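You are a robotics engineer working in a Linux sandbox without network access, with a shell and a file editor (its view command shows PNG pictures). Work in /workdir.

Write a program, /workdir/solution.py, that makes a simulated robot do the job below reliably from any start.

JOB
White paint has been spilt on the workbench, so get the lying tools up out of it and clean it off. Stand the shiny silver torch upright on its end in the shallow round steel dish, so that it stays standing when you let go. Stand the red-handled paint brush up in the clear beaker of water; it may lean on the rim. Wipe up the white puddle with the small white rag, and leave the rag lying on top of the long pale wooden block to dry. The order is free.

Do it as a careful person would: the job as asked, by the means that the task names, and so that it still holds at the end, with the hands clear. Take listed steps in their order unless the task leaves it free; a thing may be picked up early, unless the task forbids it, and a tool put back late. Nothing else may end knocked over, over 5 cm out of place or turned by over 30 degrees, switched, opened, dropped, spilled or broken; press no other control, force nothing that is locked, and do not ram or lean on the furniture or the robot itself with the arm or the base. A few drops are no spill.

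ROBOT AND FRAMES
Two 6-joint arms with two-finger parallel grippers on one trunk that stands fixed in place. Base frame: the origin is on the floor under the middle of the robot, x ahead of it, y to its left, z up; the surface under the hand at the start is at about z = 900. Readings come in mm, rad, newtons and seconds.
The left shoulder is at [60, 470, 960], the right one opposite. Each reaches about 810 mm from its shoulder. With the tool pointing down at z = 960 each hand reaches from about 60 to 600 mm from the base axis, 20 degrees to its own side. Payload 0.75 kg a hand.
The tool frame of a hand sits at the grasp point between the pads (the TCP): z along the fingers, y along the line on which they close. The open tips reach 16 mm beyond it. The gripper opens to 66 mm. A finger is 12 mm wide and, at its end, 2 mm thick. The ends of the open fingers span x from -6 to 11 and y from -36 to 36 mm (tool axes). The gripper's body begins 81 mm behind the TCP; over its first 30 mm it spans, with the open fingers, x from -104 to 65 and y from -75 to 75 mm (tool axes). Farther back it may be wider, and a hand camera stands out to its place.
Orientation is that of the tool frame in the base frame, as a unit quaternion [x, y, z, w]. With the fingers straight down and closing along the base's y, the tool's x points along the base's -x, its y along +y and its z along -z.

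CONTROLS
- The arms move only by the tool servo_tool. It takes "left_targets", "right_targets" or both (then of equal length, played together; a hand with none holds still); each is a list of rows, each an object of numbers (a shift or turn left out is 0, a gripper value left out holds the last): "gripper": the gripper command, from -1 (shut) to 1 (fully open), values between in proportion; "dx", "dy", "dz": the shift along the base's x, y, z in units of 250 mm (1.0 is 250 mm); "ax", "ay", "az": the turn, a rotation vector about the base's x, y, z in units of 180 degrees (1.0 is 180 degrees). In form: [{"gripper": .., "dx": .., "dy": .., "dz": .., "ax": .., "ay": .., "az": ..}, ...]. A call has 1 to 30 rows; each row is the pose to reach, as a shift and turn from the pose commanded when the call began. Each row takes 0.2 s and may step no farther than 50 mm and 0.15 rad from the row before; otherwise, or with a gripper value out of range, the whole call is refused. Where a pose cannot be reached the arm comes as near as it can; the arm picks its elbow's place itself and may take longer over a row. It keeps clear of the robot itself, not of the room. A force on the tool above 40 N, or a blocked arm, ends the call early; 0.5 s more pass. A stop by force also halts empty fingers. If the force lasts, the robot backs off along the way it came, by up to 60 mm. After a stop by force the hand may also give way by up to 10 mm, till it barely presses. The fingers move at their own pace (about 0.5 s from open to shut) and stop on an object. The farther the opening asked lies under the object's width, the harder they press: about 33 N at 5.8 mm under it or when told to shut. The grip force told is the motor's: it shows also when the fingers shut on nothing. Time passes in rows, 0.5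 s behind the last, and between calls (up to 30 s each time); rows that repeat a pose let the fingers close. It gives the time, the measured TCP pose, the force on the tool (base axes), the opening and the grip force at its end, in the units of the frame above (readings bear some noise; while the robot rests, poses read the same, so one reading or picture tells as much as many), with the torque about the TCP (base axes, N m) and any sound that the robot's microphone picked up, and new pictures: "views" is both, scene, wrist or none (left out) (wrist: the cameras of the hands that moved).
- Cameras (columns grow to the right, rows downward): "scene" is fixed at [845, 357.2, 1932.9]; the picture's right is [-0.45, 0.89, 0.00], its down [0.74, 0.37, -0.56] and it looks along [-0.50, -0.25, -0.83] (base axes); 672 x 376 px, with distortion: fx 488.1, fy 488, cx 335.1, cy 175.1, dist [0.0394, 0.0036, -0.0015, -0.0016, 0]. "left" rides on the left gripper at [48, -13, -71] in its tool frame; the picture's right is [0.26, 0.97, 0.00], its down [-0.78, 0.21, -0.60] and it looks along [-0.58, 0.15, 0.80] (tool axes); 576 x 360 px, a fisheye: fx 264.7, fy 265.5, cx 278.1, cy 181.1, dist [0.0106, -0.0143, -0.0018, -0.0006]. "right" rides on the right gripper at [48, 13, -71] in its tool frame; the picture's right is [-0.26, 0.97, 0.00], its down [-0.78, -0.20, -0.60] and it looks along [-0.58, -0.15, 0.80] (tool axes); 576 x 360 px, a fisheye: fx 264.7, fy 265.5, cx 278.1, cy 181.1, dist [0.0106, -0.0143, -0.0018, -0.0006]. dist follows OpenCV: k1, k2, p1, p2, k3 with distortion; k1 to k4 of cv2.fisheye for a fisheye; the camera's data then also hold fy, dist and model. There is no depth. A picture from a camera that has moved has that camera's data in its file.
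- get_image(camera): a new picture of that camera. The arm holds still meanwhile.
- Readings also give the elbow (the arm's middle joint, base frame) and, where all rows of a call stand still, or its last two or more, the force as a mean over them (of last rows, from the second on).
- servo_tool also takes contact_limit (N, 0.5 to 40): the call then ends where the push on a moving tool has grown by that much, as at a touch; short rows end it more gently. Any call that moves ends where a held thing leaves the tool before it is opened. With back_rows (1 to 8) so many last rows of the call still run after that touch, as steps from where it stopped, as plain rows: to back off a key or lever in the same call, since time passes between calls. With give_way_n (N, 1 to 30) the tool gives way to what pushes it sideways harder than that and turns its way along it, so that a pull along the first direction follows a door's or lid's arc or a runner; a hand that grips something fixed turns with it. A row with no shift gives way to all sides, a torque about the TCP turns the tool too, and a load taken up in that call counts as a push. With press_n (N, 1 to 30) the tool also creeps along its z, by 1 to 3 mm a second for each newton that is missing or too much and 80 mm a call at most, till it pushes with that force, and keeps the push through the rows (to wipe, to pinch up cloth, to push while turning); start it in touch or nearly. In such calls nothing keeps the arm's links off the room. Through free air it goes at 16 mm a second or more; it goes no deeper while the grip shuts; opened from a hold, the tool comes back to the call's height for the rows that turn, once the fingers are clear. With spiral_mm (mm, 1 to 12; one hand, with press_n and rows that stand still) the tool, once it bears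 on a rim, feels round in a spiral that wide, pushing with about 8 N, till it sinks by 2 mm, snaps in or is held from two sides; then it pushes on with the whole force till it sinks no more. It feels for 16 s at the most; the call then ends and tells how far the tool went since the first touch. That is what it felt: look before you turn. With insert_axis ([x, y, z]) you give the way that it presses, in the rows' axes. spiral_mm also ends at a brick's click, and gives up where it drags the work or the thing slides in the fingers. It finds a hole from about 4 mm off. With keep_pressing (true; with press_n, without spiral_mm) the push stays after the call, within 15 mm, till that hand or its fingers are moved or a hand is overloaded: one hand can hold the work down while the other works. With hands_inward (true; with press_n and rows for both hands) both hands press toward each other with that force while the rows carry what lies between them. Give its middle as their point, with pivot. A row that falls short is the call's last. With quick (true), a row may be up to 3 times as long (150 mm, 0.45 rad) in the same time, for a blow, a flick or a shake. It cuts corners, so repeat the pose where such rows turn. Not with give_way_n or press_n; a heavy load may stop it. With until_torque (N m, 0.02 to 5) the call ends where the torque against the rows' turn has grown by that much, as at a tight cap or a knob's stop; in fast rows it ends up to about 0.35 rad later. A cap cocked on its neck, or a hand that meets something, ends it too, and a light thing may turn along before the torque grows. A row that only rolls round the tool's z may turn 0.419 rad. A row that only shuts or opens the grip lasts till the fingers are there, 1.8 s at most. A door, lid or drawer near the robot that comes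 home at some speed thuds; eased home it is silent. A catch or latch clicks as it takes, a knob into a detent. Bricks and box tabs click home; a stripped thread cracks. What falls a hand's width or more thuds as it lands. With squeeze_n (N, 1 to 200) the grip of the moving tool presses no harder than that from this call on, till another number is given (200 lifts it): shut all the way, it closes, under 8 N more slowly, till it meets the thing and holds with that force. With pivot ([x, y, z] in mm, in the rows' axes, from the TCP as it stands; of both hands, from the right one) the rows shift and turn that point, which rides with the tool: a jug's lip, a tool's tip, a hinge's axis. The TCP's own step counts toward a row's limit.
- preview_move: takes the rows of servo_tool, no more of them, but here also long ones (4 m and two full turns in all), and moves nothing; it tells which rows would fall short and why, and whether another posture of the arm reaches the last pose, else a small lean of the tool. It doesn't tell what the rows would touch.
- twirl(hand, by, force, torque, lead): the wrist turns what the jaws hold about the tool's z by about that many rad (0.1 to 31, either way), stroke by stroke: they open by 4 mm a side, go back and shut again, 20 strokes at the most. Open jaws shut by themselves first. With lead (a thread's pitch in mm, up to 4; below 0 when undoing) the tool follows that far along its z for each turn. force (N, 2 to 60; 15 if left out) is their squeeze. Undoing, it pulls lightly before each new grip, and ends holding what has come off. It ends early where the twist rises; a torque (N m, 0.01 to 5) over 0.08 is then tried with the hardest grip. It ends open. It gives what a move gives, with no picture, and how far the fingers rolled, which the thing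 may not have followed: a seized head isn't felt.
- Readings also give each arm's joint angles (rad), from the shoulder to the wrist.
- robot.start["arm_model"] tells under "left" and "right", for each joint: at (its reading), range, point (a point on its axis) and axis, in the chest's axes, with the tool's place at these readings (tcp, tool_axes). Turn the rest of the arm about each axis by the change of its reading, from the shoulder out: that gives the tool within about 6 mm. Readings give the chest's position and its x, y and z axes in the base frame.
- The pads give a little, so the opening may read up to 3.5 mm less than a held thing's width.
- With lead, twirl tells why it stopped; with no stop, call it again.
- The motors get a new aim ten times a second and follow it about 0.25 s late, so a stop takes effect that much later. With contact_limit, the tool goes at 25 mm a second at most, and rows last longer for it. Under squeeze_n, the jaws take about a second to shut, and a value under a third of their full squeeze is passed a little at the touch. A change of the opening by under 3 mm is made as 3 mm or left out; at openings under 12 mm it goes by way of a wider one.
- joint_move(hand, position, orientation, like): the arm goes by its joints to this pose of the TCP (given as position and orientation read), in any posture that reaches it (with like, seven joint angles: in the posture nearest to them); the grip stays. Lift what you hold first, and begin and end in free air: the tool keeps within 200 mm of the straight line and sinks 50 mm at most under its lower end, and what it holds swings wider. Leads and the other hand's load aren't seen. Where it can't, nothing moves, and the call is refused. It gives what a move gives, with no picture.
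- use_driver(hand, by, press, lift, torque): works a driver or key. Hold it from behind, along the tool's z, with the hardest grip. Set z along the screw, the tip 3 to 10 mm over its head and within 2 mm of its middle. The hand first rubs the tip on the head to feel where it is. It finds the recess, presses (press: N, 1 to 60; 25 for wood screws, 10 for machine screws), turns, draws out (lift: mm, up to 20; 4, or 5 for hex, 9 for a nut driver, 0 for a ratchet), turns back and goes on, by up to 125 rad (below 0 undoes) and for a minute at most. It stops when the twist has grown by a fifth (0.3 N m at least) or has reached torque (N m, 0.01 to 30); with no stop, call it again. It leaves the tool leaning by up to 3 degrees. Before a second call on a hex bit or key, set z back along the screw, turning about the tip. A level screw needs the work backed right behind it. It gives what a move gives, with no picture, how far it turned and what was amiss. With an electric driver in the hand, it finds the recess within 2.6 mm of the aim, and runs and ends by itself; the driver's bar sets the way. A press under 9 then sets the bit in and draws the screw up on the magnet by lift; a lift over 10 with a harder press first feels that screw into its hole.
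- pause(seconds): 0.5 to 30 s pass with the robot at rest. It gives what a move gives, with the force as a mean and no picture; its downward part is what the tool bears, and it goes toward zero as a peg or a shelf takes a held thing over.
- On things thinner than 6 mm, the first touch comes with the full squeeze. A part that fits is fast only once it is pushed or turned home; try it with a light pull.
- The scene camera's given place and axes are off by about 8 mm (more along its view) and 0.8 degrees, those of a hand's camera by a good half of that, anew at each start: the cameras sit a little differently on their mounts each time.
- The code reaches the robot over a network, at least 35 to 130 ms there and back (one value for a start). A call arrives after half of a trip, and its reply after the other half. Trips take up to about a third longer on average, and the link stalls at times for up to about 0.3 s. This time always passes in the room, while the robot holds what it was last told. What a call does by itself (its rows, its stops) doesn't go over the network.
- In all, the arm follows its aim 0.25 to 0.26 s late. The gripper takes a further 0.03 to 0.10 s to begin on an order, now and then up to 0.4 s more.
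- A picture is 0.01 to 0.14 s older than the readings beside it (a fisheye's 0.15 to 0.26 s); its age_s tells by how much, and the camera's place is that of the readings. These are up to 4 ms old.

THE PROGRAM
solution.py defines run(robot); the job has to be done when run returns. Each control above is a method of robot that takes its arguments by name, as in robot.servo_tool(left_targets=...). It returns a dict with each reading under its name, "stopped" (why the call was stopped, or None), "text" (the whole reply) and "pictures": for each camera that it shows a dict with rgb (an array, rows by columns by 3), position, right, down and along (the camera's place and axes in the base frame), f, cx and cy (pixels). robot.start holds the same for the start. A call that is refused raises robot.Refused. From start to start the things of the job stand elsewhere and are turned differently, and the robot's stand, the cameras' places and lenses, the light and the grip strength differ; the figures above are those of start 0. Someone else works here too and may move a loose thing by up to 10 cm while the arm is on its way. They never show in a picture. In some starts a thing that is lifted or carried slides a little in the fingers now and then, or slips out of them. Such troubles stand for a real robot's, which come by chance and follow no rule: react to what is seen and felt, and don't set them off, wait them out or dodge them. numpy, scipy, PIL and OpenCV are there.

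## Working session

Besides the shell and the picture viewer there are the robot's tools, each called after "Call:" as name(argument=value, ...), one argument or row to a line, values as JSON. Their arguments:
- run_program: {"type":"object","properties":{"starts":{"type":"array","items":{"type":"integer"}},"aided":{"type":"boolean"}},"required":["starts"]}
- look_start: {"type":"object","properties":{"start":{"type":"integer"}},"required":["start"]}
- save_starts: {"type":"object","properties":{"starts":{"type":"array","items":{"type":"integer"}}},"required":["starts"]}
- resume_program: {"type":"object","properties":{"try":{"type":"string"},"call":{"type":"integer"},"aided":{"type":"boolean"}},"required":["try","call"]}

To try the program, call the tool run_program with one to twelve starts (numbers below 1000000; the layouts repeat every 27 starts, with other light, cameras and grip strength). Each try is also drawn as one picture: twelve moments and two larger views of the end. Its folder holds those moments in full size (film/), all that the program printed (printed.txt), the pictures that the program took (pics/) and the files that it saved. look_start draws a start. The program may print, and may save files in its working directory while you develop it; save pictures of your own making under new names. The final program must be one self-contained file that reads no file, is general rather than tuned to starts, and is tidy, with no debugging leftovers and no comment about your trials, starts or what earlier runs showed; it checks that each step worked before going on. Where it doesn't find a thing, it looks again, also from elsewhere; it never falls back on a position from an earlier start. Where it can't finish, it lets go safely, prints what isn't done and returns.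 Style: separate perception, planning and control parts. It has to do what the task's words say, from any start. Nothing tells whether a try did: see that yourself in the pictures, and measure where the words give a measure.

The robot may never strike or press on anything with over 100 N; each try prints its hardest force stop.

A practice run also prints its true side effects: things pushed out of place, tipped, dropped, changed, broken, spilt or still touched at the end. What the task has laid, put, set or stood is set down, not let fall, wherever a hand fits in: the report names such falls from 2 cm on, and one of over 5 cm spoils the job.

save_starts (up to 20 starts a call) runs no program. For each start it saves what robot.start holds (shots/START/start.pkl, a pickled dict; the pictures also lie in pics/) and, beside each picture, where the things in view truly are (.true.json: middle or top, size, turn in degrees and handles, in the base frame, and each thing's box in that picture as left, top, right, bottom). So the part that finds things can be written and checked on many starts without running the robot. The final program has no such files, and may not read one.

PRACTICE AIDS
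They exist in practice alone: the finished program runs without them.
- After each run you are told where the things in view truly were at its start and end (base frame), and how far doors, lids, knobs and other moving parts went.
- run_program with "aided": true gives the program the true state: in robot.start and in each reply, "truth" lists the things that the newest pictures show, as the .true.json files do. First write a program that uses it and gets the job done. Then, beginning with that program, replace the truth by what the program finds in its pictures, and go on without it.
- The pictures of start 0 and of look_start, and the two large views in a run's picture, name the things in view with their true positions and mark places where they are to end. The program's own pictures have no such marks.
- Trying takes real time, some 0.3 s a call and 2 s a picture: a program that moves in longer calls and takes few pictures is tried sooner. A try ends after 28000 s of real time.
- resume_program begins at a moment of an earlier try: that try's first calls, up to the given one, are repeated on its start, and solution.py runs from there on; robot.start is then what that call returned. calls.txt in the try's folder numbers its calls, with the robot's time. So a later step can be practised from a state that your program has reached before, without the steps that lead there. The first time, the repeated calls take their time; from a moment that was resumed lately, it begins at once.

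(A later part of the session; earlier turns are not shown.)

```bash
cd /workdir && wc -l dev/src/*.py && cat dev/build.sh && cat dev/edit.py && cat dev/src/10_geometry.py dev/src/20_views.py
```

```text
  258 dev/src/10_geometry.py
  247 dev/src/20_views.py
  224 dev/src/25_shapes.py
  208 dev/src/27_eyes.py
  295 dev/src/30_planning.py
  190 dev/src/40_control.py
  290 dev/src/50_job.py
 1712 total
#!/bin/bash
# build.sh final | dev [extra.py]
cd /workdir
if [ "$1" = final ]; then cat dev/src/*.py > solution.py; else cat dev/src/*.py dev/devtail.py $2 > solution.py; fi
python -c "import ast;ast.parse(open('solution.py').read())"; python -m pyflakes solution.py 2>/dev/null
def edit(p,*pairs):
    p='/workdir/dev/src/'+[f for f in __import__('os').listdir('/workdir/dev/src') if f.startswith(p)][0]; s=open(p).read()
    for a,b in pairs:
        assert s.count(a)==1,(p,a,s.count(a)); s=s.replace(a,b)
    open(p,'w').write(s)
"""Clears a paint spill: torch into the dish, brush into the beaker, puddle wiped, rag on the block.

The parts, in order: geometry, perception, planning, control, and the job that ties them together.
Lengths are in mm and angles in rad. Poses are in the base frame unless a name says otherwise.
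"""
import collections
import copy
import itertools
import math
from dataclasses import dataclass, replace
from functools import partial

import cv2
import numpy as np
from scipy.spatial.transform import Rotation

# ======================================================================================
# Geometry
# ======================================================================================

BENCH = 900.0
UP = np.array([0.0, 0.0, 1.0])
SIDES = ("left", "right")


def rot_x(angle):
    c, s = math.cos(angle), math.sin(angle)
    return np.array([[1, 0, 0], [0, c, -s], [0, s, c]])


def rot_y(angle):
    c, s = math.cos(angle), math.sin(angle)
    return np.array([[c, 0, s], [0, 1, 0], [-s, 0, c]])


def rot_z(angle):
    c, s = math.cos(angle), math.sin(angle)
    return np.array([[c, -s, 0], [s, c, 0], [0, 0, 1]])


def turn_matrix(vector):
    return cv2.Rodrigues(np.asarray(vector, float))[0]


def turn_vector(matrix):
    return Rotation.from_matrix(matrix).as_rotvec()


def heading(yaw):
    return np.array([math.cos(yaw), math.sin(yaw), 0.0])


def bearing(vector):
    return math.atan2(vector[1], vector[0])


def length(vectors):
    return np.linalg.norm(vectors, axis=-1)


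def pointing(yaw, tilt):
    """Tool axes with the fingers down, swung forward by `tilt` toward `yaw`."""
    return rot_z(yaw) @ rot_y(math.pi - tilt)


class Pose:
    """A place `p` and the axes `R` (as columns) of a frame."""

    def __init__(self, p, R=None):
        self.p = np.array(p, float)
        self.R = np.eye(3) if R is None else np.array(R, float)

    def __matmul__(self, other):
        return Pose(self.p + self.R @ other.p, self.R @ other.R)

    def inverse(self):
        return Pose(-self.p @ self.R, self.R.T)

    def apply(self, points):
        return np.asarray(points, float) @ self.R.T + self.p

    def shifted(self, shift):
        return Pose(self.p + shift, self.R)

    def distance_to(self, other):
        return length(other.p - self.p)

    def angle_to(self, other):
        return math.acos(np.clip((np.trace(self.R.T @ other.R) - 1) / 2, -1, 1))

    def toward(self, other, share):
        return self.offset_by(share * self.offset_to(other))

    def offset_to(self, other):
        """The shift and the turn (as a rotation vector) that lead to the other pose."""
        return np.concatenate([other.p - self.p, turn_vector(other.R @ self.R.T)])

    def offset_by(self, offset):
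        return Pose(self.p + offset[:3], turn_matrix(offset[3:]) @ self.R)

    @property
    def yaw(self):
        return bearing(self.R[:, 0])


# --- The arms. Joints: waist, shoulder, elbow, forearm roll, wrist pitch, wrist roll. ---

SHOULDERS = {"left": np.array([60.0, 470.0, 960.0]), "right": np.array([60.0, -470.0, 960.0])}
JOINT_SIGNS = {"left": np.array([-1, 1, 1, -1, 1, -1]), "right": np.ones(6)}
JOINT_LOW = np.array([-3.054, -1.815, 0.035, -3.054, -1.833, -3.054])
JOINT_HIGH = np.array([3.054, 1.222, 3.107, 3.054, 2.199, 3.054])
UPPER_ARM, FOREARM, HAND_LENGTH, ELBOW_OFFSET = 305.9, 300.0, 199.8, 0.196
FULL_GAP = 66.0


def arm_shape(side, q):
    """The elbow's place, the wrist's place and the tool's pose at the joint angles q."""
    waist = rot_z(q[0])
    elbow = SHOULDERS[side] + waist @ rot_y(q[1] + ELBOW_OFFSET)[:, 2] * UPPER_ARM
    forearm = waist @ rot_y(q[1] + q[2])
    wrist = elbow + forearm[:, 2] * FOREARM
    axes = forearm @ rot_z(q[3]) @ rot_y(q[4]) @ rot_z(q[5])
    return elbow, wrist, Pose(wrist + axes[:, 2] * HAND_LENGTH, axes)


def joints_for(side, tool):
    """The joint angles for a tool pose (elbow up, wrist unflipped), or None if it lies too far off."""
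    reach = tool.p - tool.R[:, 2] * HAND_LENGTH - SHOULDERS[side]
    cos_bend = (reach @ reach - UPPER_ARM ** 2 - FOREARM ** 2) / (2 * UPPER_ARM * FOREARM)
    if abs(cos_bend) >= 1:
        return None
    bend = math.acos(cos_bend)
    lean = (math.atan2(length(reach[:2]), reach[2])
            - math.atan2(FOREARM * math.sin(bend), UPPER_ARM + FOREARM * cos_bend))
    waist = bearing(reach)
    wrist = (rot_z(waist) @ rot_y(lean + bend)).T @ tool.R
    return np.array([waist, lean - ELBOW_OFFSET, bend + ELBOW_OFFSET, bearing(wrist[:, 2]),
                     math.acos(np.clip(wrist[2, 2], -1, 1)), math.atan2(wrist[2, 1], -wrist[2, 0])])


def ball_row(start, end, count):
    """Balls (x, y, z, radius) spread evenly between two balls."""
    return np.linspace(start, end, count)


def moved_balls(pose, balls):
    return np.column_stack([pose.apply(balls[:, :3]), balls[:, 3]])


FINGER_BALLS = np.vstack([ball_row((2, s * 35, 10, 6), (0, s * 50, -62, 22), 5) for s in (-1, 1)])
# Two convex pieces that enclose a finger, as sections (z, span in x, span in y outward from its pad).
FINGER_SECTIONS = (((19, (-8, 14), (-4, 7)), (-48, (-24, 29), (-1, 27)), (-75, (-30, 29), (2, 30))),
                   ((-36, (-10, 28), (2, 38)), (-75, (-40, 30), (2, 52))))
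CAMERA_MOUNT_BALLS = np.array([(-82, -15, -103, 22), (-82, 15, -103, 22), (-86, 0, -125, 28)], float)
PALM_BALLS = np.vstack([
    [(x, y, -101, 20) for x in (-45, 0, 35) for y in (-55, 0, 55)],
    [(48, -13, -78, 20), (48, 13, -78, 20), (0, 0, -140, 48)],
    CAMERA_MOUNT_BALLS])


def arm_balls(side, q, fingers=True):
    """Balls that enclose an arm from the middle of its upper arm on."""
    elbow, wrist, tool = arm_shape(side, q)
    links = [ball_row((*(SHOULDERS[side] + elbow) / 2, 40), (*elbow, 60), 3),
             ball_row((*elbow, 55), (*wrist, 42), 7), moved_balls(tool, PALM_BALLS)]
    return np.vstack(links + [moved_balls(tool, FINGER_BALLS)] * fingers)


class Calibration:
    """How an arm truly lies against its joint readings, learned from where its camera is found to be.

    The unknowns: six joint offsets, the sag of shoulder, elbow and wrist under their load,
    the arm's place on the bench map, and the camera's seat on the hand.
    """

    SPREAD = np.array([0.025, 0.02, 0.025, 0.05, 0.05, 0.04, 0.008, 0.008, 0.008,
                       4, 4, 3, 3, 3, 3, 0.008, 0.008, 0.008])
    NOISE = np.array([1.5, 1.5, 1.5, 0.006, 0.006, 0.006])

    def __init__(self, side):
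        self.side = side
        self.unknowns = np.zeros(len(self.SPREAD))
        self.covariance = np.diag(self.SPREAD ** 2)

    @staticmethod
    def _offsets(q, unknowns):
        upper, fore = math.sin(q[1] + ELBOW_OFFSET), math.sin(q[1] + q[2])
        hand = fore * math.cos(q[4]) + math.cos(q[1] + q[2]) * math.sin(q[4]) * math.cos(q[3])
        loads = np.array([1.7 * upper + fore + 0.2 * hand, fore + 0.2 * hand, hand * math.cos(q[3])])
        offsets = unknowns[:6].copy()
        offsets[[1, 2, 4]] += unknowns[6:9] * loads
        return offsets

    def _tool(self, q, unknowns):
        return arm_shape(self.side, q + self._offsets(q, unknowns))[2].shifted(unknowns[9:12])

    def _carrier(self, q, unknowns):
        return self._tool(q, unknowns) @ Pose(unknowns[12:15], turn_matrix(unknowns[15:]))

    def tool(self, q):
        """The true pose of the tool."""
        return self._tool(q, self.unknowns)

    def carrier(self, q):
        """The pose that the tool would have if its camera sat just where it is said to."""
        return self._carrier(q, self.unknowns)

    def balls(self, q, fingers=True):
        return arm_balls(self.side, q + self._offsets(q, self.unknowns), fingers) + (*self.unknowns[9:12], 0)

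    def joints(self, tool):
        """The joint readings at which the tool truly has this pose, or None if it is out of reach."""
        q = joints_for(self.side, tool.shifted(-self.unknowns[9:12]))
        if q is None:
            return None
        q = q - self._offsets(q, self.unknowns)
        return q if (q > JOINT_LOW).all() and (q < JOINT_HIGH).all() else None

    def learn(self, q, carrier):
        expected = self.carrier(q)
        slope = np.column_stack([expected.offset_to(self._carrier(q, self.unknowns + step)) * 1e5
                                 for step in 1e-5 * np.eye(len(self.SPREAD))])
        spread = self.covariance @ slope.T
        gain = spread @ np.linalg.inv(slope @ spread + np.diag(self.NOISE ** 2))
        self.unknowns = self.unknowns + gain @ expected.offset_to(carrier)
        self.covariance = self.covariance - gain @ spread.T


# --- The things. A long thing's x runs from its middle to the end it is to stand on. ---

TORCH_LENGTH, TORCH_HEAD = 167.0, 21.0
BRUSH_LENGTH, BRUSH_WIDTH, BRUSH_THICKNESS = 220.0, 51.0, 17.0
DISH_RADIUS, DISH_HEIGHT, DISH_FLOOR = 75.0, 41.5, 12.5
BEAKER_RADIUS, BEAKER_HEIGHT, BEAKER_FLOOR, BEAKER_WATER = 47.0, 120.0, 4.0, 68.0
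BLOCK_LENGTH, BLOCK_WIDTH, BLOCK_HEIGHT = 160.0, 60.0, 20.0
RAG_LENGTH, RAG_WIDTH = 96.0, 45.0

THING_BALLS = {
    "torch": ball_row((-66, 0, 0, 19), (64, 0, 0, 25), 6),
    "brush": np.vstack([ball_row((-98, 0, 0, 12), (10, 0, 0, 14), 6),
                        *(ball_row((30, y, 0, 13), (99, y, 0, 13), 4) for y in (-14, 14))]),
    "block": np.vstack([ball_row((-62, y, 0, 20), (62, y, 0, 20), 6) for y in (-13, 13)]),
    "rag": ball_row((-30, 0, 0, 20), (30, 0, 0, 20), 3),
}
FOOT_DOWN = rot_y(math.pi / 2)


def posture(height, axes=None):
    """How a thing rests: the height of its middle (of a vessel: of its foot) and its axes at yaw 0."""
    return Pose((BENCH + height) * UP, axes)


RESTING = {"torch": posture(19, rot_y(-0.05)), "brush": posture(8.5), "block": posture(BLOCK_HEIGHT / 2),
           "rag": posture(3), **dict.fromkeys(("dish", "beaker", "puddle"), posture(0, FOOT_DOWN))}
RAG_ON_BLOCK = posture(BLOCK_HEIGHT + 3)
TORCH_ACROSS_DISH = (posture(47, rot_y(0.18)), posture(48, rot_y(-0.27)))
GOALS = {"torch": "dish", "brush": "beaker", "rag": "block"}
VESSELS = {"dish": (DISH_RADIUS, DISH_HEIGHT), "beaker": (BEAKER_RADIUS, BEAKER_HEIGHT)}


# ======================================================================================
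# Perception: pictures, and where their cameras truly were
# ======================================================================================

class Grid:
    """A raster over the bench, with rows along x and columns along y."""

    def __init__(self, low, high, step):
        self.low, self.step = np.array(low[:2], float), step
        axes = [np.arange(a, b, step) for a, b in zip(low[:2], high[:2])]
        self.xy = np.stack(np.meshgrid(*axes, indexing="ij"), axis=-1)

    @classmethod
    def around(cls, point, reach, step):
        return cls(point[:2] - reach, point[:2] + reach + step / 2, step)

    def at_height(self, z):
        return np.dstack([self.xy, np.full(self.xy.shape[:2], z)])

    def place(self, index):
        return self.low + np.asarray(index) * self.step


def blurred(image, sigma):
    return cv2.GaussianBlur(image, (0, 0), sigma)


def grown(mask, pixels):
    """The mask grown by so many pixels; shrunk if the number is negative."""
    disc = cv2.getStructuringElement(cv2.MORPH_ELLIPSE, (2 * abs(pixels) + 1,) * 2)
    return (cv2.dilate if pixels > 0 else cv2.erode)(mask.astype(np.uint8), disc) > 0


class View:
    """A picture with its camera. `free` marks the pixels that the robot does not cover."""

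    def __init__(self, picture):
        self.rgb = self.colour = np.asarray(picture["rgb"], np.float32)
        u, _, v = np.linalg.svd(np.array([picture["right"], picture["down"], picture["along"]], float).T)
        self.pose = Pose(picture["position"], u @ v)
        self.focal = np.array([picture["f"], picture.get("fy", picture["f"])])
        self.centre = np.array([picture["cx"], picture["cy"]])
        self.dist = np.array(picture["dist"], float)
        self.fisheye = picture.get("model") == "fisheye"
        rows, columns = np.indices(self.rgb.shape[:2])
        self.lit = np.hypot(columns - self.centre[0], rows - self.centre[1]) < 1.07 * self.focal[0]
        self.free = self.lit.copy()
        self.carrier, self.mount = self.pose, Pose((0, 0, 0))
        self.side = self.q = self.clues = None

    def mount_on(self, side, q, read):
        """Notes that the camera rides on a hand with these joint angles and this read pose."""
        self.side, self.q, self.carrier, self.mount = side, q, read, read.inverse() @ self.pose

    def carry_to(self, carrier):
        self.carrier, self.pose = carrier, carrier @ self.mount

    def directions(self, points):
        """The points in the camera's own axes."""
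        return (np.asarray(points, float) - self.pose.p) @ self.pose.R

    def project(self, points):
        x, y, z = np.moveaxis(self.directions(points), -1, 0)
        k = self.dist
        if self.fisheye:
            radius = np.hypot(x, y) + 1e-9
            angle = np.minimum(np.arctan2(radius, z), 1.5)
            a2 = angle * angle
            scale = angle * (1 + a2 * (k[0] + a2 * (k[1] + a2 * (k[2] + a2 * k[3])))) / radius
            u, v = x * scale, y * scale
        else:
            x, y = np.clip(x / np.maximum(z, 1), -2, 2), np.clip(y / np.maximum(z, 1), -2, 2)
            r2 = x * x + y * y
            scale = 1 + r2 * (k[0] + r2 * (k[1] + r2 * k[4]))
            u = x * scale + 2 * k[2] * x * y + k[3] * (r2 + 2 * x * x)
            v = y * scale + 2 * k[3] * x * y + k[2] * (r2 + 2 * y * y)
        return np.stack([u, v], axis=-1) * self.focal + self.centre

    def sample(self, images, points):
        """The values of each image at a 2-D array of points; zero outside the picture."""
        pixels = self.project(points).astype(np.float32)
        return [cv2.remap(np.asarray(image, np.float32), pixels, None, cv2.INTER_LINEAR) for image in images]

    def pixel_size(self, points):
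        """How much of a level surface one pixel spans at these points."""
        offset = np.asarray(points) - self.pose.p
        distance = length(offset)
        return distance / self.focal[0] * np.sqrt(distance / np.maximum(np.abs(offset[..., 2]), 1))

    def hide(self, corners):
        """Marks what the convex body with these corners covers."""
        corners = corners[self.directions(corners)[:, 2] > 5]
        if len(corners) > 2:
            covered = np.zeros(self.free.shape, np.uint8)
            cv2.fillConvexPoly(covered, cv2.convexHull(self.project(corners).round().astype(np.int32)), 1)
            self.free &= covered == 0

    def hide_balls(self, balls):
        shell = np.array([v for v in itertools.product((-1, 0, 1), repeat=3) if any(v)], float)
        for ball in balls:
            self.hide(ball[:3] + ball[3] * shell / length(shell)[:, None])

    def hide_fingers(self, read, gap):
        for side, sections in itertools.product((-1, 1), FINGER_SECTIONS):
            self.hide(read.apply([(x, side * (gap / 2 + y), z) for z, xs, ys in sections for x in xs for y in ys]))

    def unmasked(self):
        """The same view with nothing hidden, for what lies between the fingers."""
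        view = copy.copy(self)
        view.free, view.clues = self.lit, None
        return view

    def balance(self):
        """Scales the colours so that the bare bench is (1, 1, 1)."""
        colour, free = self.sample([blurred(self.rgb, 1.0), self.free], Grid((360, -560), (680, 560), 4).at_height(BENCH))
        colour = colour[free > 0.99] if (free > 0.99).sum() > 100 else self.rgb[self.free]
        gray = colour.mean(axis=1)
        self.colour = self.rgb / np.median(colour[gray <= 1.8 * np.percentile(gray, 25)], axis=0).clip(5)


def robust_fit(residuals, start, spread, scales):
    """Fits parameters to 2-D residuals that hold outliers; a prior of width `spread` draws them to zero."""
    x = np.array(start, float)
    for scale in np.repeat(scales, 3):
        r = residuals(x)
        slope = np.stack([(residuals(x + step) - r) * 1e3 for step in np.diag(spread * 1e-3)], axis=-1)
        weight = 1 / (1 + (r * r).sum(axis=1) / scale ** 2)
        normal = np.einsum("n,nai,naj->ij", weight, slope, slope) + np.eye(len(x))
        x -= spread * np.linalg.solve(normal, np.einsum("n,nai,na->i", weight, slope, r) + x / spread)
    return x


def bench_hits(camera, directions):
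    """Where rays, given in the camera's own axes, meet the bench top."""
    rays = directions @ camera.R.T
    return (camera.p + rays * (BENCH - camera.p[2]) / rays[:, 2:])[:, :2]


def on_bench(xy, height=0.0):
    xy = np.asarray(xy)[..., :2]
    return np.concatenate([xy, np.full((*xy.shape[:-1], 1), BENCH + height)], axis=-1)


class BenchMap:
    """The mottling of the bench top from above. Matching it tells where a camera truly is.

    It is built from several views at once, which are corrected against each other on the way.
    It is `sound` if each of them could be tied to the first.
    """

    GRID = Grid((240, -640), (880, 620), 2.0)
    PATCH = 11
    # Each pass: how far a patch is sought, and the misfits beyond which a match counts less and less.
    PASSES = ((90, (40, 15, 6)), (40, (15, 6, 2)), (12, (3, 1)), (6, (1, 0.7)))

    def __init__(self, views):
        given = [view.carrier for view in views]
        spread = np.concatenate([np.repeat((6.0, 0.06) if view.fisheye else (8.0, 0.014), 3) for view in views])
        heights = np.array([view.pose.p[2] - BENCH for view in views])
        offsets = np.zeros(len(spread))
        for search, scales in self.PASSES:
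            textures = [self._texture(view) for view in views]
            ties = []
            for i, j in itertools.combinations(range(len(views)), 2):
                here, there = self._match(textures[i], textures[j], search)
                ties.append((i, j, views[i].directions(on_bench(here)), views[j].directions(on_bench(there))))

            def residuals(x):
                cameras = [carrier.offset_by(offset) @ view.mount
                           for view, carrier, offset in zip(views, given, x.reshape(-1, 6))]
                # Without this factor, lowering all cameras would pass for a better fit.
                scale = np.sqrt(heights / np.abs([camera.p[2] - BENCH for camera in cameras]))
                return np.vstack([(bench_hits(cameras[i], a) - bench_hits(cameras[j], b)) * scale[i] * scale[j]
                                  for i, j, a, b in ties])

            offsets = robust_fit(residuals, offsets, spread, scales)
            for view, carrier, offset in zip(views, given, offsets.reshape(-1, 6)):
                view.carry_to(carrier.offset_by(offset))
        self.sound = all(len(here) > 20 for i, _, here, _ in ties if i == 0)
        self.total = self.weight = np.zeros(self.GRID.xy.shape[:2], np.float32)
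        for view in views:
            self.add(view)

    def add(self, view):
        texture, seen = self._texture(view)
        weight = (seen / np.maximum(view.pixel_size(self.GRID.at_height(BENCH)), 1.0) ** 2).astype(np.float32)
        self.total, self.weight = self.total + weight * texture, self.weight + weight

    def register(self, view):
        """Corrects the view's camera. Returns False, and leaves it as it was, if too little matches."""
        known = (self.total / np.maximum(self.weight, 1e-6), self.weight > 0)
        expected, offset = view.carrier, np.zeros(6)
        for search, scales in ((20, (6, 3, 1.5)), self.PASSES[-1]):
            seen, mapped = self._match(self._texture(view), known, search)
            directions = view.directions(on_bench(seen))

            def residuals(x):
                return bench_hits(expected.offset_by(x) @ view.mount, directions) - mapped

            offset = robust_fit(residuals, offset, np.repeat((4.0, 0.025), 3), scales)
            view.carry_to(expected.offset_by(offset))
        view.inliers = int((length(residuals(offset)) < 1.5).sum())
        view.offset = offset
        if view.inliers < 45:
            view.carry_to(expected)
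        return view.inliers >= 45

    def _texture(self, view):
        """The fine light and dark of the bare bench, and where the view shows it."""
        points = self.GRID.at_height(BENCH)
        colour = blurred(view.colour, 0.7)
        gray = colour.mean(axis=2)
        bare = view.free & (gray > 0.35) & (gray < 1.8) & (np.ptp(colour, axis=2) < 0.3 * gray + 0.05)
        shade, seen = view.sample([np.log(gray + 0.08), grown(bare, -2)], points)
        seen = (seen > 0.99) & (length(points - view.pose.p) < 2.4 * (view.pose.p[2] - BENCH))
        mask = seen.astype(np.float32)
        fine, coarse = (blurred(shade * mask, mm / self.GRID.step) / (blurred(mask, mm / self.GRID.step) + 1e-3)
                        for mm in (1.5, 7))
        return np.clip(fine - coarse, -0.08, 0.08) * mask, seen

    def _match(self, first, second, search):
        """Places in the first texture and the places in the second that look the same."""
        (a, a_seen), (b, b_seen) = first, second
        half, reach = self.PATCH, self.PATCH + int(search / self.GRID.step)
        a_share, b_share = (cv2.blur(m.astype(np.float32), (2 * half + 1,) * 2) for m in (a_seen, b_seen))
        usable = np.argwhere((a_share > 0.75) & (b_share > 0.5))
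        inside = ((usable >= half) & (usable < np.array(a.shape) - half)).all(axis=1)
        stride = int(np.clip(math.sqrt(len(usable) / 150), 4, 14))
        pairs = []
        for i, j in usable[inside & (usable % stride == 0).all(axis=1)]:
            top, left = max(i - reach, 0), max(j - reach, 0)
            score = cv2.matchTemplate(b[top:i + reach + 1, left:j + reach + 1],
                                      a[i - half:i + half + 1, j - half:j + half + 1], cv2.TM_CCOEFF_NORMED)
            _, best, _, (x, y) = cv2.minMaxLoc(score)
            if best > 0.5 and 0 < x < score.shape[1] - 1 and 0 < y < score.shape[0] - 1:
                pairs.append((i, j, top + half + y + peak_offset(*score[y - 1:y + 2, x]),
                              left + half + x + peak_offset(*score[y, x - 1:x + 2])))
        pairs = np.reshape(pairs, (-1, 4))
        agree = cv2.findHomography(pairs[:, :2], pairs[:, 2:], cv2.RANSAC, 2.0)[1] if len(pairs) > 8 else None
        pairs = pairs[:0] if agree is None else pairs[agree[:, 0] > 0]
        return self.GRID.place(pairs[:, :2]), self.GRID.place(pairs[:, 2:])


def peak_offset(before, peak, after):
    return 0.5 * (before - after) / min(before - 2 * peak + after, -1e-6)
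```

```bash
cd /workdir && cat dev/src/25_shapes.py dev/src/27_eyes.py
```

```text
# ======================================================================================
# Perception: finding things by their shapes
# ======================================================================================

def ramp(values, low, high):
    return np.clip((values - low) / (high - low), 0, 1)


class Clues:
    """What each pixel of a view tells: the direction of an edge, and how well it fits some tints."""

    def __init__(self, view):
        self.free, self.cache = view.free, {}
        shade = np.log(blurred(view.colour, 0.8) + 0.2)
        red, green, blue = np.moveaxis(shade, -1, 0)
        across, down = (cv2.Sobel(shade, cv2.CV_32F, *order, scale=1 / 8) for order in ((1, 0), (0, 1)))
        xx, xy, yy = ((a * b).mean(axis=2) for a, b in ((across, across), (across, down), (down, down)))
        strongest = cv2.dilate(xx + yy, np.ones((5, 5)))
        pale = ramp(shade.min(axis=2), 0.45, 0.8) * ramp(np.ptp(shade, axis=2), 0.35, 0.2)
        self.layers = {
            "edge": np.dstack([yy - xx, -2 * xy]) / (strongest[..., None] + 0.03 ** 2),
            "pale": pale,
            "cloth": ramp(shade.min(axis=2), 0.4, 0.7) * ramp(red - blue, 0.17, 0.1),
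            "plain": pale * ramp(np.sqrt(strongest), 0.04, 0.015),
            "red": ramp(red - green - np.maximum(green - blue, 0), 0.15, 0.4),
            "wood": ramp(red - blue, 0.15, 0.3) * ramp(red - green, 0.42, 0.3) * ramp(green, 0.45, 0.7),
            "water": ramp(blue - red, 0.03, 0.15) * ramp(blue - red, 0.45, 0.3),
            "free": np.ones_like(red)}

    @classmethod
    def of(cls, view):
        if view.clues is None:
            view.clues = cls(view)
        return view.clues

    def at(self, layer, pixels, blur):
        if (layer, blur) not in self.cache:
            self.cache[layer, blur] = blurred((self.layers[layer].T * self.free.T).T.copy(), blur)
        return cv2.remap(self.cache[layer, blur], pixels.astype(np.float32), None, cv2.INTER_LINEAR)


def ring(x, width, thickness, count, faces=0):
    """Edge points around an oval section. With `faces` (+1 or -1), the body hides those on its far side."""
    angles = np.linspace(0, 2 * math.pi, count, endpoint=False)
    cos, sin, zero = np.cos(angles), np.sin(angles), np.zeros(count)
    return np.column_stack([zero + x, width * cos, thickness * sin, zero, -width * sin, thickness * cos,
                            zero + faces, abs(faces) * cos, abs(faces) * sin])


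def straight(start, end, count):
    """Edge points along a line."""
    points = np.linspace(start, end, count + 2)[1:-1]
    return np.column_stack([points, np.tile(np.subtract(end, start), (count, 1)), np.zeros((count, 3))])


def arc(centre, radius, start, count):
    """Edge points on a level circle, from the angle `start` round the back to minus that angle."""
    angles = np.linspace(start, 2 * math.pi - start, count)
    cos, sin, zero = np.cos(angles), np.sin(angles), np.zeros(count)
    return np.column_stack([centre + radius * np.column_stack([cos, sin, zero]), -sin, cos, np.zeros((count, 4))])


def rectangle(half_x, half_y, z):
    corners = [(-half_x, -half_y, z), (half_x, -half_y, z), (half_x, half_y, z), (-half_x, half_y, z)]
    return np.vstack([straight(corners[i - 1], corners[i], 10 if i % 2 else 4) for i in range(4)])


def spots(xs, ys, z=0.0):
    return np.array([(x, y, z) for x in xs for y in ys], float)


def circle_spots(radius, count):
    """Points around the x axis."""
    return ring(0, radius, radius, count)[:, :3]


class Shape:
    """How a thing looks, in its own frame.

    edges: rows of a point, the edge's direction there, and the side from which it can be seen.
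    sections: rows of (x, half width, half thickness) of a rounded body, whose outline counts as edges.
    stations: the x between which that outline is sampled; every 9 mm if left out.
    patches: (tint, weight, points); a negative weight asks for the tint to be absent.
    """

    def __init__(self, edges=None, sections=None, stations=None, patches=(), edge_weight=1.0):
        self.edges = np.zeros((0, 9)) if edges is None else np.vstack(edges)
        self.sections = np.zeros((0, 2, 3))
        if sections is not None:
            known = np.array(sections, float)
            if stations is None:
                stations = np.linspace(known[0, 0], known[-1, 0], math.ceil(np.ptp(known[:, 0]) / 9) + 1)
            rows = np.column_stack([np.interp(stations, known[:, 0], column) for column in known.T])
            self.sections = np.stack([(rows[:-1] + rows[1:]) / 2, rows[1:]], axis=1)
        self.patches, self.edge_weight = patches, edge_weight * (edges is not None)
        self.total_weight = self.edge_weight + sum(weight for _, weight, _ in patches if weight > 0)

    def _outline(self, eyes):
        """For each camera place: edge points, a second point along each edge, and which ones show."""
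        points, along, faces = np.split(self.edges, 3, axis=1)
        towards = eyes[:, None] - points
        shows = ((towards * faces)[..., 0] >= 0) | ((towards * faces)[..., 1:].sum(axis=-1) >= 0)
        pairs = [np.broadcast_to(np.stack([points, points + along / length(along)[:, None]], axis=1),
                                 (len(eyes), len(points), 2, 3))]
        x, width, thickness = np.moveaxis(self.sections, -1, 0)
        y, z = eyes[:, 1, None, None] / width, eyes[:, 2, None, None] / thickness
        distance = np.hypot(y, z)
        for sign in (-1, 1):
            angle = np.arctan2(z, y) + sign * np.arccos(1 / np.maximum(distance, 1))
            pairs.append(np.stack([x + 0 * angle, width * np.cos(angle), thickness * np.sin(angle)], axis=-1))
            shows = np.hstack([shows, distance[..., 0] > 1.2])
        pairs = np.concatenate(pairs, axis=1)
        return pairs[:, :, 0], pairs[:, :, 1], shows

    def _evidence(self, view, places, axes, blur):
        """What one view shows of the edges and of each patch: how much is found, and how much is in sight."""
        clues, scale = Clues.of(view), view.focal[0] / length(places - view.pose.p)
        blur = 1.4 ** max(0, round(math.log(blur * np.median(scale), 1.4)))
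        evidence = np.zeros((2, len(places), 1 + len(self.patches)))

        def pixels(points):
            return view.project(points @ axes.transpose(0, 2, 1) + places[:, None])

        if self.edge_weight:
            points, beyond, shows = self._outline(((view.pose.p - places)[:, None] @ axes)[:, 0])
            at = pixels(points)
            u, v = np.moveaxis(pixels(beyond) - at, -1, 0)
            # Points on an edge that is seen end-on crowd together, so they count less.
            least = 0.35 * scale[:, None] * length(beyond - points)
            wanted = np.dstack([u * u - v * v, 2 * u * v]) / np.maximum(u * u + v * v, least ** 2)[..., None]
            # Blurring thins an edge out; the factor makes up for that.
            found = (clues.at("edge", at, blur) * wanted).sum(axis=-1) * math.hypot(1, 0.7 * blur)
            evidence[..., 0] = [(values * shows).mean(axis=1) for values in (found, clues.at("free", at, blur))]
        for k, (tint, _, points) in enumerate(self.patches, 1):
            at = pixels(points)
            evidence[..., k] = [clues.at(layer, at, blur).mean(axis=1) for layer in (tint, "free")]
        return evidence

    def match(self, views, places, axes, blur):
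        """How well the shape fits the views in each of many poses, from 0 to 1. `blur` is in mm."""
        weights = np.array([self.edge_weight] + [weight for _, weight, _ in self.patches])
        evidence, best_trust = np.zeros((2, len(places), len(weights))), np.full((len(places), 1), 1e-3)
        for view, start in itertools.product(views, range(0, len(places), 2000)):
            in_sight = Clues.of(view).at("free", view.project(places[None, start:start + 2000]), 30.0)[0] > 0.03
            part = start + np.flatnonzero(in_sight)
            if len(part):
                trust = np.minimum(1, 2.6 / view.pixel_size(places[part]))[:, None] ** 3
                shown = self._evidence(view, places[part], axes[part], blur)
                evidence[:, part] += trust * shown
                best_trust[part] = np.maximum(best_trust[part], trust * np.minimum(1, 5 * shown[1].mean(axis=1))[:, None])
        found, seen = evidence
        return found / np.maximum(seen, 0.6 * best_trust) @ weights / self.total_weight

    def fit(self, views, pose, moves, tries, coarse=4.0, reluctance=0.0):
        """The best-fitting pose and its match.

        The poses tried first are `pose` moved by `tries` @ `moves`, where a move is a shift and a turn.
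        The best few of them are then refined, from a blur of `coarse` mm downward.
        Each step away from `pose` takes `reluctance` off the match.
        """
        def match(steps, blur):
            offsets = steps.reshape(-1, len(moves)) @ moves
            axes = Rotation.from_rotvec(offsets[:, 3:]).as_matrix() @ pose.R
            matches = self.match(views, pose.p + offsets[:, :3], axes, blur)
            return matches.reshape(steps.shape[:-1]) - reluctance * length(steps)

        scores, leads = match(tries, coarse), []
        for _ in range(6):
            leads.append(tries[np.argmax(scores)])
            scores[np.abs(tries - leads[-1]).max(axis=1) < 1.5] = -math.inf
        leads, random = np.array(leads, float), np.random.default_rng(0)
        for stride, share in ((0.6, 1), (0.5, 1), (0.4, 0.5), (0.3, 0.5), (0.2, 0.25), (0.15, 0.25), (0.08, 0.25)):
            around = random.normal(0, stride, (1, 25 * len(moves), len(moves)))
            around[:, 0] = 0
            scores = match(leads[:, None] + around, coarse * share)
            leads += around[0, scores.argmax(axis=1)]
        best = scores.max(axis=1).argmax()
        return pose.offset_by(leads[best] @ moves), float(scores.max())


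def lattice(*reaches):
    """All whole-numbered steps up to these reaches, either way."""
    return np.array(list(itertools.product(*(range(-reach, reach + 1) for reach in reaches))), float)


TORCH_OUTLINE = dict(
    edges=[ring(-78, 14.2, 14.2, 24, -1), *(ring(x, TORCH_HEAD, TORCH_HEAD, 14, 1) for x in (53, 83))],
    sections=[(x, radius, radius) for x, radius in ((-78, 14.7), (27, 14.7), (47, TORCH_HEAD), (83, TORCH_HEAD))])
BRUSH_OUTLINE = dict(
    edges=[arc((-97, 0, 0), 13.2, 1.9, 10), arc((-96.5, 0, 6), 4.3, 0.4, 8),
           *(straight((x, -22, 7), (x, 22, 7), 5) for x in (20, 59))],
    sections=[(-99, 13.2, 7), (-85, 15.3, 8.5), (-75, 15.5, 8.5), (-55, 13, 8), (-45, 11.5, 7), (-30, 10.2, 6.5),
              (-20, 11.7, 6.5), (-10, 16.3, 7), (0, 20.3, 7), (15, 24.5, 7), (22, 25.5, 7), (95, 25.5, 7)])
BRUSH_HANDLE = np.vstack([spots(range(-88, -55, 10), (-7, 7)), spots((-45, -30, -15), (0,)), spots((3, 11), (-13, 0, 13))])
AROUND_RAG = np.vstack([spots((-30, 0, 30), (-34, 34)), spots((-60, 60), (-12, 12))])

SHAPES = {
    "torch": Shape(**TORCH_OUTLINE, patches=[("pale", 1, spots(range(-72, 80, 12), (0,))),
                                             ("pale", -1, spots((-105, -60, -20, 20, 108), (-36, 36)))]),
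    # The hand's camera is close to the tail, which then fills much of the picture.
    "held torch": Shape(**TORCH_OUTLINE, stations=np.geomspace(40, 201, 36) - 118),
    # Upright, it mirrors the bench and has no tint of its own.
    "standing torch": Shape(**TORCH_OUTLINE),
    "brush": Shape(**BRUSH_OUTLINE, patches=[("red", 1, BRUSH_HANDLE), ("pale", 0.4, spots((32, 48), (-15, 0, 15))),
                                             ("red", -1, spots((-125, -80, -35, 45, 80), (-28, 28)))]),
    "block": Shape([rectangle(BLOCK_LENGTH / 2, BLOCK_WIDTH / 2, BLOCK_HEIGHT / 2)],
                   patches=[("wood", 1, spots((-70, -55, 0, 55, 70), (-20, 0, 20), BLOCK_HEIGHT / 2))]),
    "rag": Shape([rectangle(RAG_LENGTH / 2, RAG_WIDTH / 2, 2)],
                 patches=[("pale", 0.5, spots((-43, 43), (-16, 0, 16))), ("plain", 0.8, spots(range(-32, 33, 8), (-8, 0, 8))),
                          ("pale", -1, AROUND_RAG)]),
    "used rag": Shape([straight((x * 22, y * 21, 2), (x * 44, y * 21, 2), 3) for x in (-1, 1) for y in (-1, 1)]
                      + [straight((x, -20, 2), (x, 20, 2), 4) for x in (-45, 45)], edge_weight=0.5,
                      patches=[("cloth", 1, np.vstack([spots((-36, -26, 26, 36), (-10, 0, 10)), spots((-13, 0, 13), (0,))])),
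                               ("cloth", -1, AROUND_RAG)]),
    "dish": Shape([ring(-DISH_HEIGHT, DISH_RADIUS, DISH_RADIUS, 48), ring(-DISH_FLOOR, 63, 63, 16)],
                  patches=[("pale", 0.3, circle_spots(40, 12) - (30, 0, 0))]),
    "beaker": Shape([ring(-BEAKER_HEIGHT, BEAKER_RADIUS, BEAKER_RADIUS, 10), ring(-BEAKER_WATER, 44, 44, 28),
                     ring(0, 39, 39, 28, -1)], [(-BEAKER_WATER, 44, 44), (0, 39, 39)],
                    patches=[("water", 0.4, np.vstack([circle_spots(22, 6) - (z, 0, 0) for z in (10, 55)]))]),
    "puddle": Shape(patches=[("pale", 1, circle_spots(28, 16)), ("plain", 0.5, circle_spots(16, 8)),
                             ("pale", -2, circle_spots(55, 16))]),
}


# ======================================================================================
# Perception: what is where
# ======================================================================================

WORK_AREA = Grid((250, -570), (730, 610), 10.0)
FULL_TURN = 2 * math.pi
# The turn after which a thing looks the same again; 0 for a round one.
PERIODS = {"torch": FULL_TURN, "brush": FULL_TURN, "block": math.pi, "rag": math.pi, "dish": 0, "beaker": 0, "puddle": 0}
LEAST_MATCH = {"torch": 0.45, "brush": 0.5, "block": 0.48, "rag": 0.45, "dish": 0.33, "beaker": 0.28, "puddle": 0.55}
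FIRST_SIGHT_MARGIN = 0.08
LEAST_HELD_MATCH = {"torch": 0.22, "brush": 0.36}
LEAST_STANDING_MATCH = {"torch": 0.17, "brush": 0.42}
FARTHEST_MOVE = 130.0


def level_moves(step, turn):
    return np.array([(step, 0, 0, 0, 0, 0), (0, step, 0, 0, 0, 0), (0, 0, 0, 0, 0, turn)], float)


def find_resting(name, shape, views, area, resting, avoid=()):
    """The pose and the match of a thing that rests in a given posture within an area."""
    places = area.at_height(resting.p[2])
    tint = sum(Clues.of(view).at(shape.patches[0][0], view.project(places), 2.0) for view in views)
    for point in avoid:
        tint[length((places - point)[..., :2]) < 75] = -1
    places = places[tint >= min(0.4 * bool(PERIODS[name]), tint.max())]
    turns = range(max(1, round(PERIODS[name] / 0.15)))
    tries = np.array([(x / area.step, y / area.step, turn) for x, y, _ in places for turn in turns])
    moves = level_moves(area.step, 0.15 * bool(PERIODS[name]))
    return shape.fit(views, resting, moves, tries)


def find_held(name, view, tool, hold):
    """The pose in the tool frame, and the match, of a thing that may have slid or swung in the fingers."""
    x, y, z = tool.R.T
    shifts = [(*shift, 0, 0, 0) for shift in (4 * x, 3 * z, 2 * y)]
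    thing = tool @ hold
    turns = [(*np.cross(turn, thing.p - tool.p), *turn) for turn in (0.05 * y, 0.02 * z, 0.02 * x)]
    shape = SHAPES["held torch" if name == "torch" else name]
    pose, match = shape.fit([view.unmasked()], thing, np.array(shifts + turns), lattice(6, 3, 1, 10, 0, 0),
                            coarse=2.0, reluctance=0.007)
    return tool.inverse() @ pose, match


def find_standing(name, views, vessel):
    """The pose and the match of the torch standing in the dish, or of the brush leaning in the beaker."""
    if name == "torch":
        upright = Pose(on_bench(vessel.p, DISH_FLOOR + TORCH_LENGTH / 2), FOOT_DOWN)
        return SHAPES["standing torch"].fit(views, upright, level_moves(4, 0)[:2], lattice(11, 11), coarse=3.0)
    upright = Pose(on_bench(vessel.p, BRUSH_LENGTH / 2 - 4), FOOT_DOWN)
    moves = np.diag((8, 8, 4, 0.14, 0.14, 0.4)) + np.array(
        [(0,) * 6] * 3 + [(0, -8, 0, 0, 0, 0), (8, 0, 0, 0, 0, 0), (0,) * 6])
    return SHAPES["brush"].fit(views, upright, moves, lattice(1, 1, 0, 4, 4, 4))


class Paint:
    """Where thick paint lies around a point. A thin film can glare in one view, so all views must agree."""

    REACH, STEP = 70.0, 1.5

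    def __init__(self, views, centre):
        points = Grid.around(centre, self.REACH, self.STEP).at_height(BENCH)
        near = length(points - on_bench(centre)) < self.REACH
        seen, bare = np.zeros((2, *near.shape), bool)
        for view in views:
            shade, free = view.sample([view.colour.min(axis=2), view.free], points)
            free = near & (free > 0.99)
            white = max(np.max(blurred(shade * free, 1.5)), 2.2)
            seen |= free
            bare |= free & (shade < 1 + 0.55 * (white - 1))
        thick = grown(grown(seen & ~bare, -1), 1)
        self.in_sight = seen[near].mean() > 0.75
        self.area = thick.sum() * self.STEP ** 2
        self.deepest = points.reshape(-1, 3)[np.argmax(blurred(thick.astype(np.float32), 7) * thick)]


class Eyes:
    """Takes pictures and keeps what is known of the bench: its map, and where the things are."""

    def __init__(self, link, hands):
        self.link, self.hands = link, hands
        self.map = self.scene_camera = self.first_views = None
        self.shapes = dict(SHAPES)
        self.learned_at, self.things, self.first_seen = {}, {}, {}
        self.handled, self.placed = set(), set()

    def look(self, *cameras):
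        """New views with their cameras' true poses. One from a hand also improves that arm's calibration."""
        self.link.rest()
        return [self._view(camera) for camera in cameras]

    def _view(self, camera):
        view, own = View(self.link.picture(camera)), self.hands.get(camera)
        if own is not None:
            view.mount_on(own.side, own.q, own.read)
            view.hide_fingers(own.read, own.gap)
            view.carry_to(own.arm.carrier(own.q))
        elif self.scene_camera is not None:
            view.carry_to(self.scene_camera)
        for hand in self.hands.values():
            view.hide_balls(moved_balls(hand.pose, hand.load) if hand is own else hand.balls() + (0, 0, 0, 8))
        view.balance()
        if own is not None and self.map is not None and self.map.register(view):
            self._learn(view)
        return view

    def _learn(self, view):
        if np.abs(view.q - self.learned_at.get(view.side, math.inf)).max() > 0.02:
            self.hands[view.side].arm.learn(view.q, view.carrier)
            self.learned_at[view.side] = view.q

    def take_stock(self, scene, hand_views):
        """Finds all things anew in views of the whole bench, and notes which ones are in their places.

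        Returns False if the views do not fit together.
        """
        views = [scene] + hand_views
        if self.map is None:
            bench_map = BenchMap(views)
            if not bench_map.sound:
                return False
            self.map, self.scene_camera, self.first_views = bench_map, scene.carrier, views
            for view in hand_views:
                self._learn(view)
        for name, goal in GOALS.items():
            if not (name in self.placed and self.check_placed(name, views)):
                if not (self.confirm(goal, views) or self.search(goal, views)):
                    self.things.pop(goal, None)
                if not (self.check_placed(name, views) or self.search(name, views) or self._find_toppled(name, views)):
                    self.things.pop(name, None)
        if "puddle" not in self.things:
            self.search("puddle", views, avoid=[pose.p for pose in self.things.values()])
        for view in self.first_views:
            view.clues = None
        return True

    def _find_toppled(self, name, views):
        if name != "torch" or "dish" not in self.things:
            return False
        area = Grid.around(self.things["dish"].p, 50, 10.0)
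        pose, match = max((find_resting(name, self.shapes[name], views, area, resting) for resting in TORCH_ACROSS_DISH),
                          key=lambda found: found[1])
        self.things[name] = pose
        return match >= LEAST_MATCH[name]

    def search(self, name, views, area=WORK_AREA, resting=None, avoid=()):
        """Seeks a resting thing, passing over look-alikes that were there from the start. Tells whether it was found."""
        shape, look_alikes = self.shapes[name], list(avoid)
        for _ in range(4):
            pose, match = find_resting(name, shape, views, area, resting or RESTING[name], look_alikes)
            if match < LEAST_MATCH[name] + FIRST_SIGHT_MARGIN * (name not in self.first_seen):
                break
            if (pose.distance_to(self.first_seen.setdefault(name, pose)) < 50
                    or match > shape.match(self.first_views, pose.p[None], pose.R[None], 2.0)[0] + 0.15):
                self.things[name] = pose
                return True
            look_alikes.append(pose.p)
        return False

    def confirm(self, name, views):
        """Tells whether a resting thing is still about where it was, and refines its pose."""
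        known = self.things.get(name)
        if known is None:
            return False
        resting = Pose(known.p * UP, rot_z(-known.yaw) @ known.R)
        pose, match = find_resting(name, self.shapes[name], views, Grid.around(known.p, 10, 10.0), resting)
        if PERIODS[name] == math.pi and pose.angle_to(known) > math.pi / 2:
            pose = pose @ Pose((0, 0, 0), rot_z(math.pi))
        if match < LEAST_MATCH[name] or pose.distance_to(known) > 14 or pose.angle_to(known) > 0.25:
            return False
        self.things[name] = pose
        return True

    def follow(self, name, views):
        """Brings up to date the pose of a resting thing that someone may have moved. Tells whether it was found."""
        return self.confirm(name, views) or self.search(name, views, Grid.around(self.things[name].p, FARTHEST_MOVE, 10.0))

    def check_hold(self, hand, view):
        """Measures how the torch or the brush now sits in the fingers. Tells whether it was seen there."""
        hold, match = find_held(hand.held, view, hand.pose, hand.hold)
        seen = match >= LEAST_HELD_MATCH[hand.held] and length(hold.inverse().p[1:]) < 17
        if seen:
            hand.hold = hold
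        return seen

    def check_placed(self, name, views):
        """Tells whether the torch stands in the dish, the brush in the beaker, or the rag lies on the block."""
        self.placed.discard(name)
        goal = self.things.get(GOALS[name])
        if goal is None or name not in self.handled:
            return False
        if name == "rag":
            if (self.search(name, views, Grid.around(goal.p, 50, 10.0), RAG_ON_BLOCK)
                    and (np.abs(goal.inverse().apply(self.things[name].p)[:2]) < (45, 18)).all()):
                self.placed.add(name)
        else:
            pose, match = find_standing(name, views, goal)
            if match >= LEAST_STANDING_MATCH[name]:
                self.things[name] = pose
                self.placed.add(name)
        return name in self.placed

    def note_gripped(self, name):
        self.handled.add(name)
        if name == "rag":
            self.shapes[name] = SHAPES["used rag"]
```

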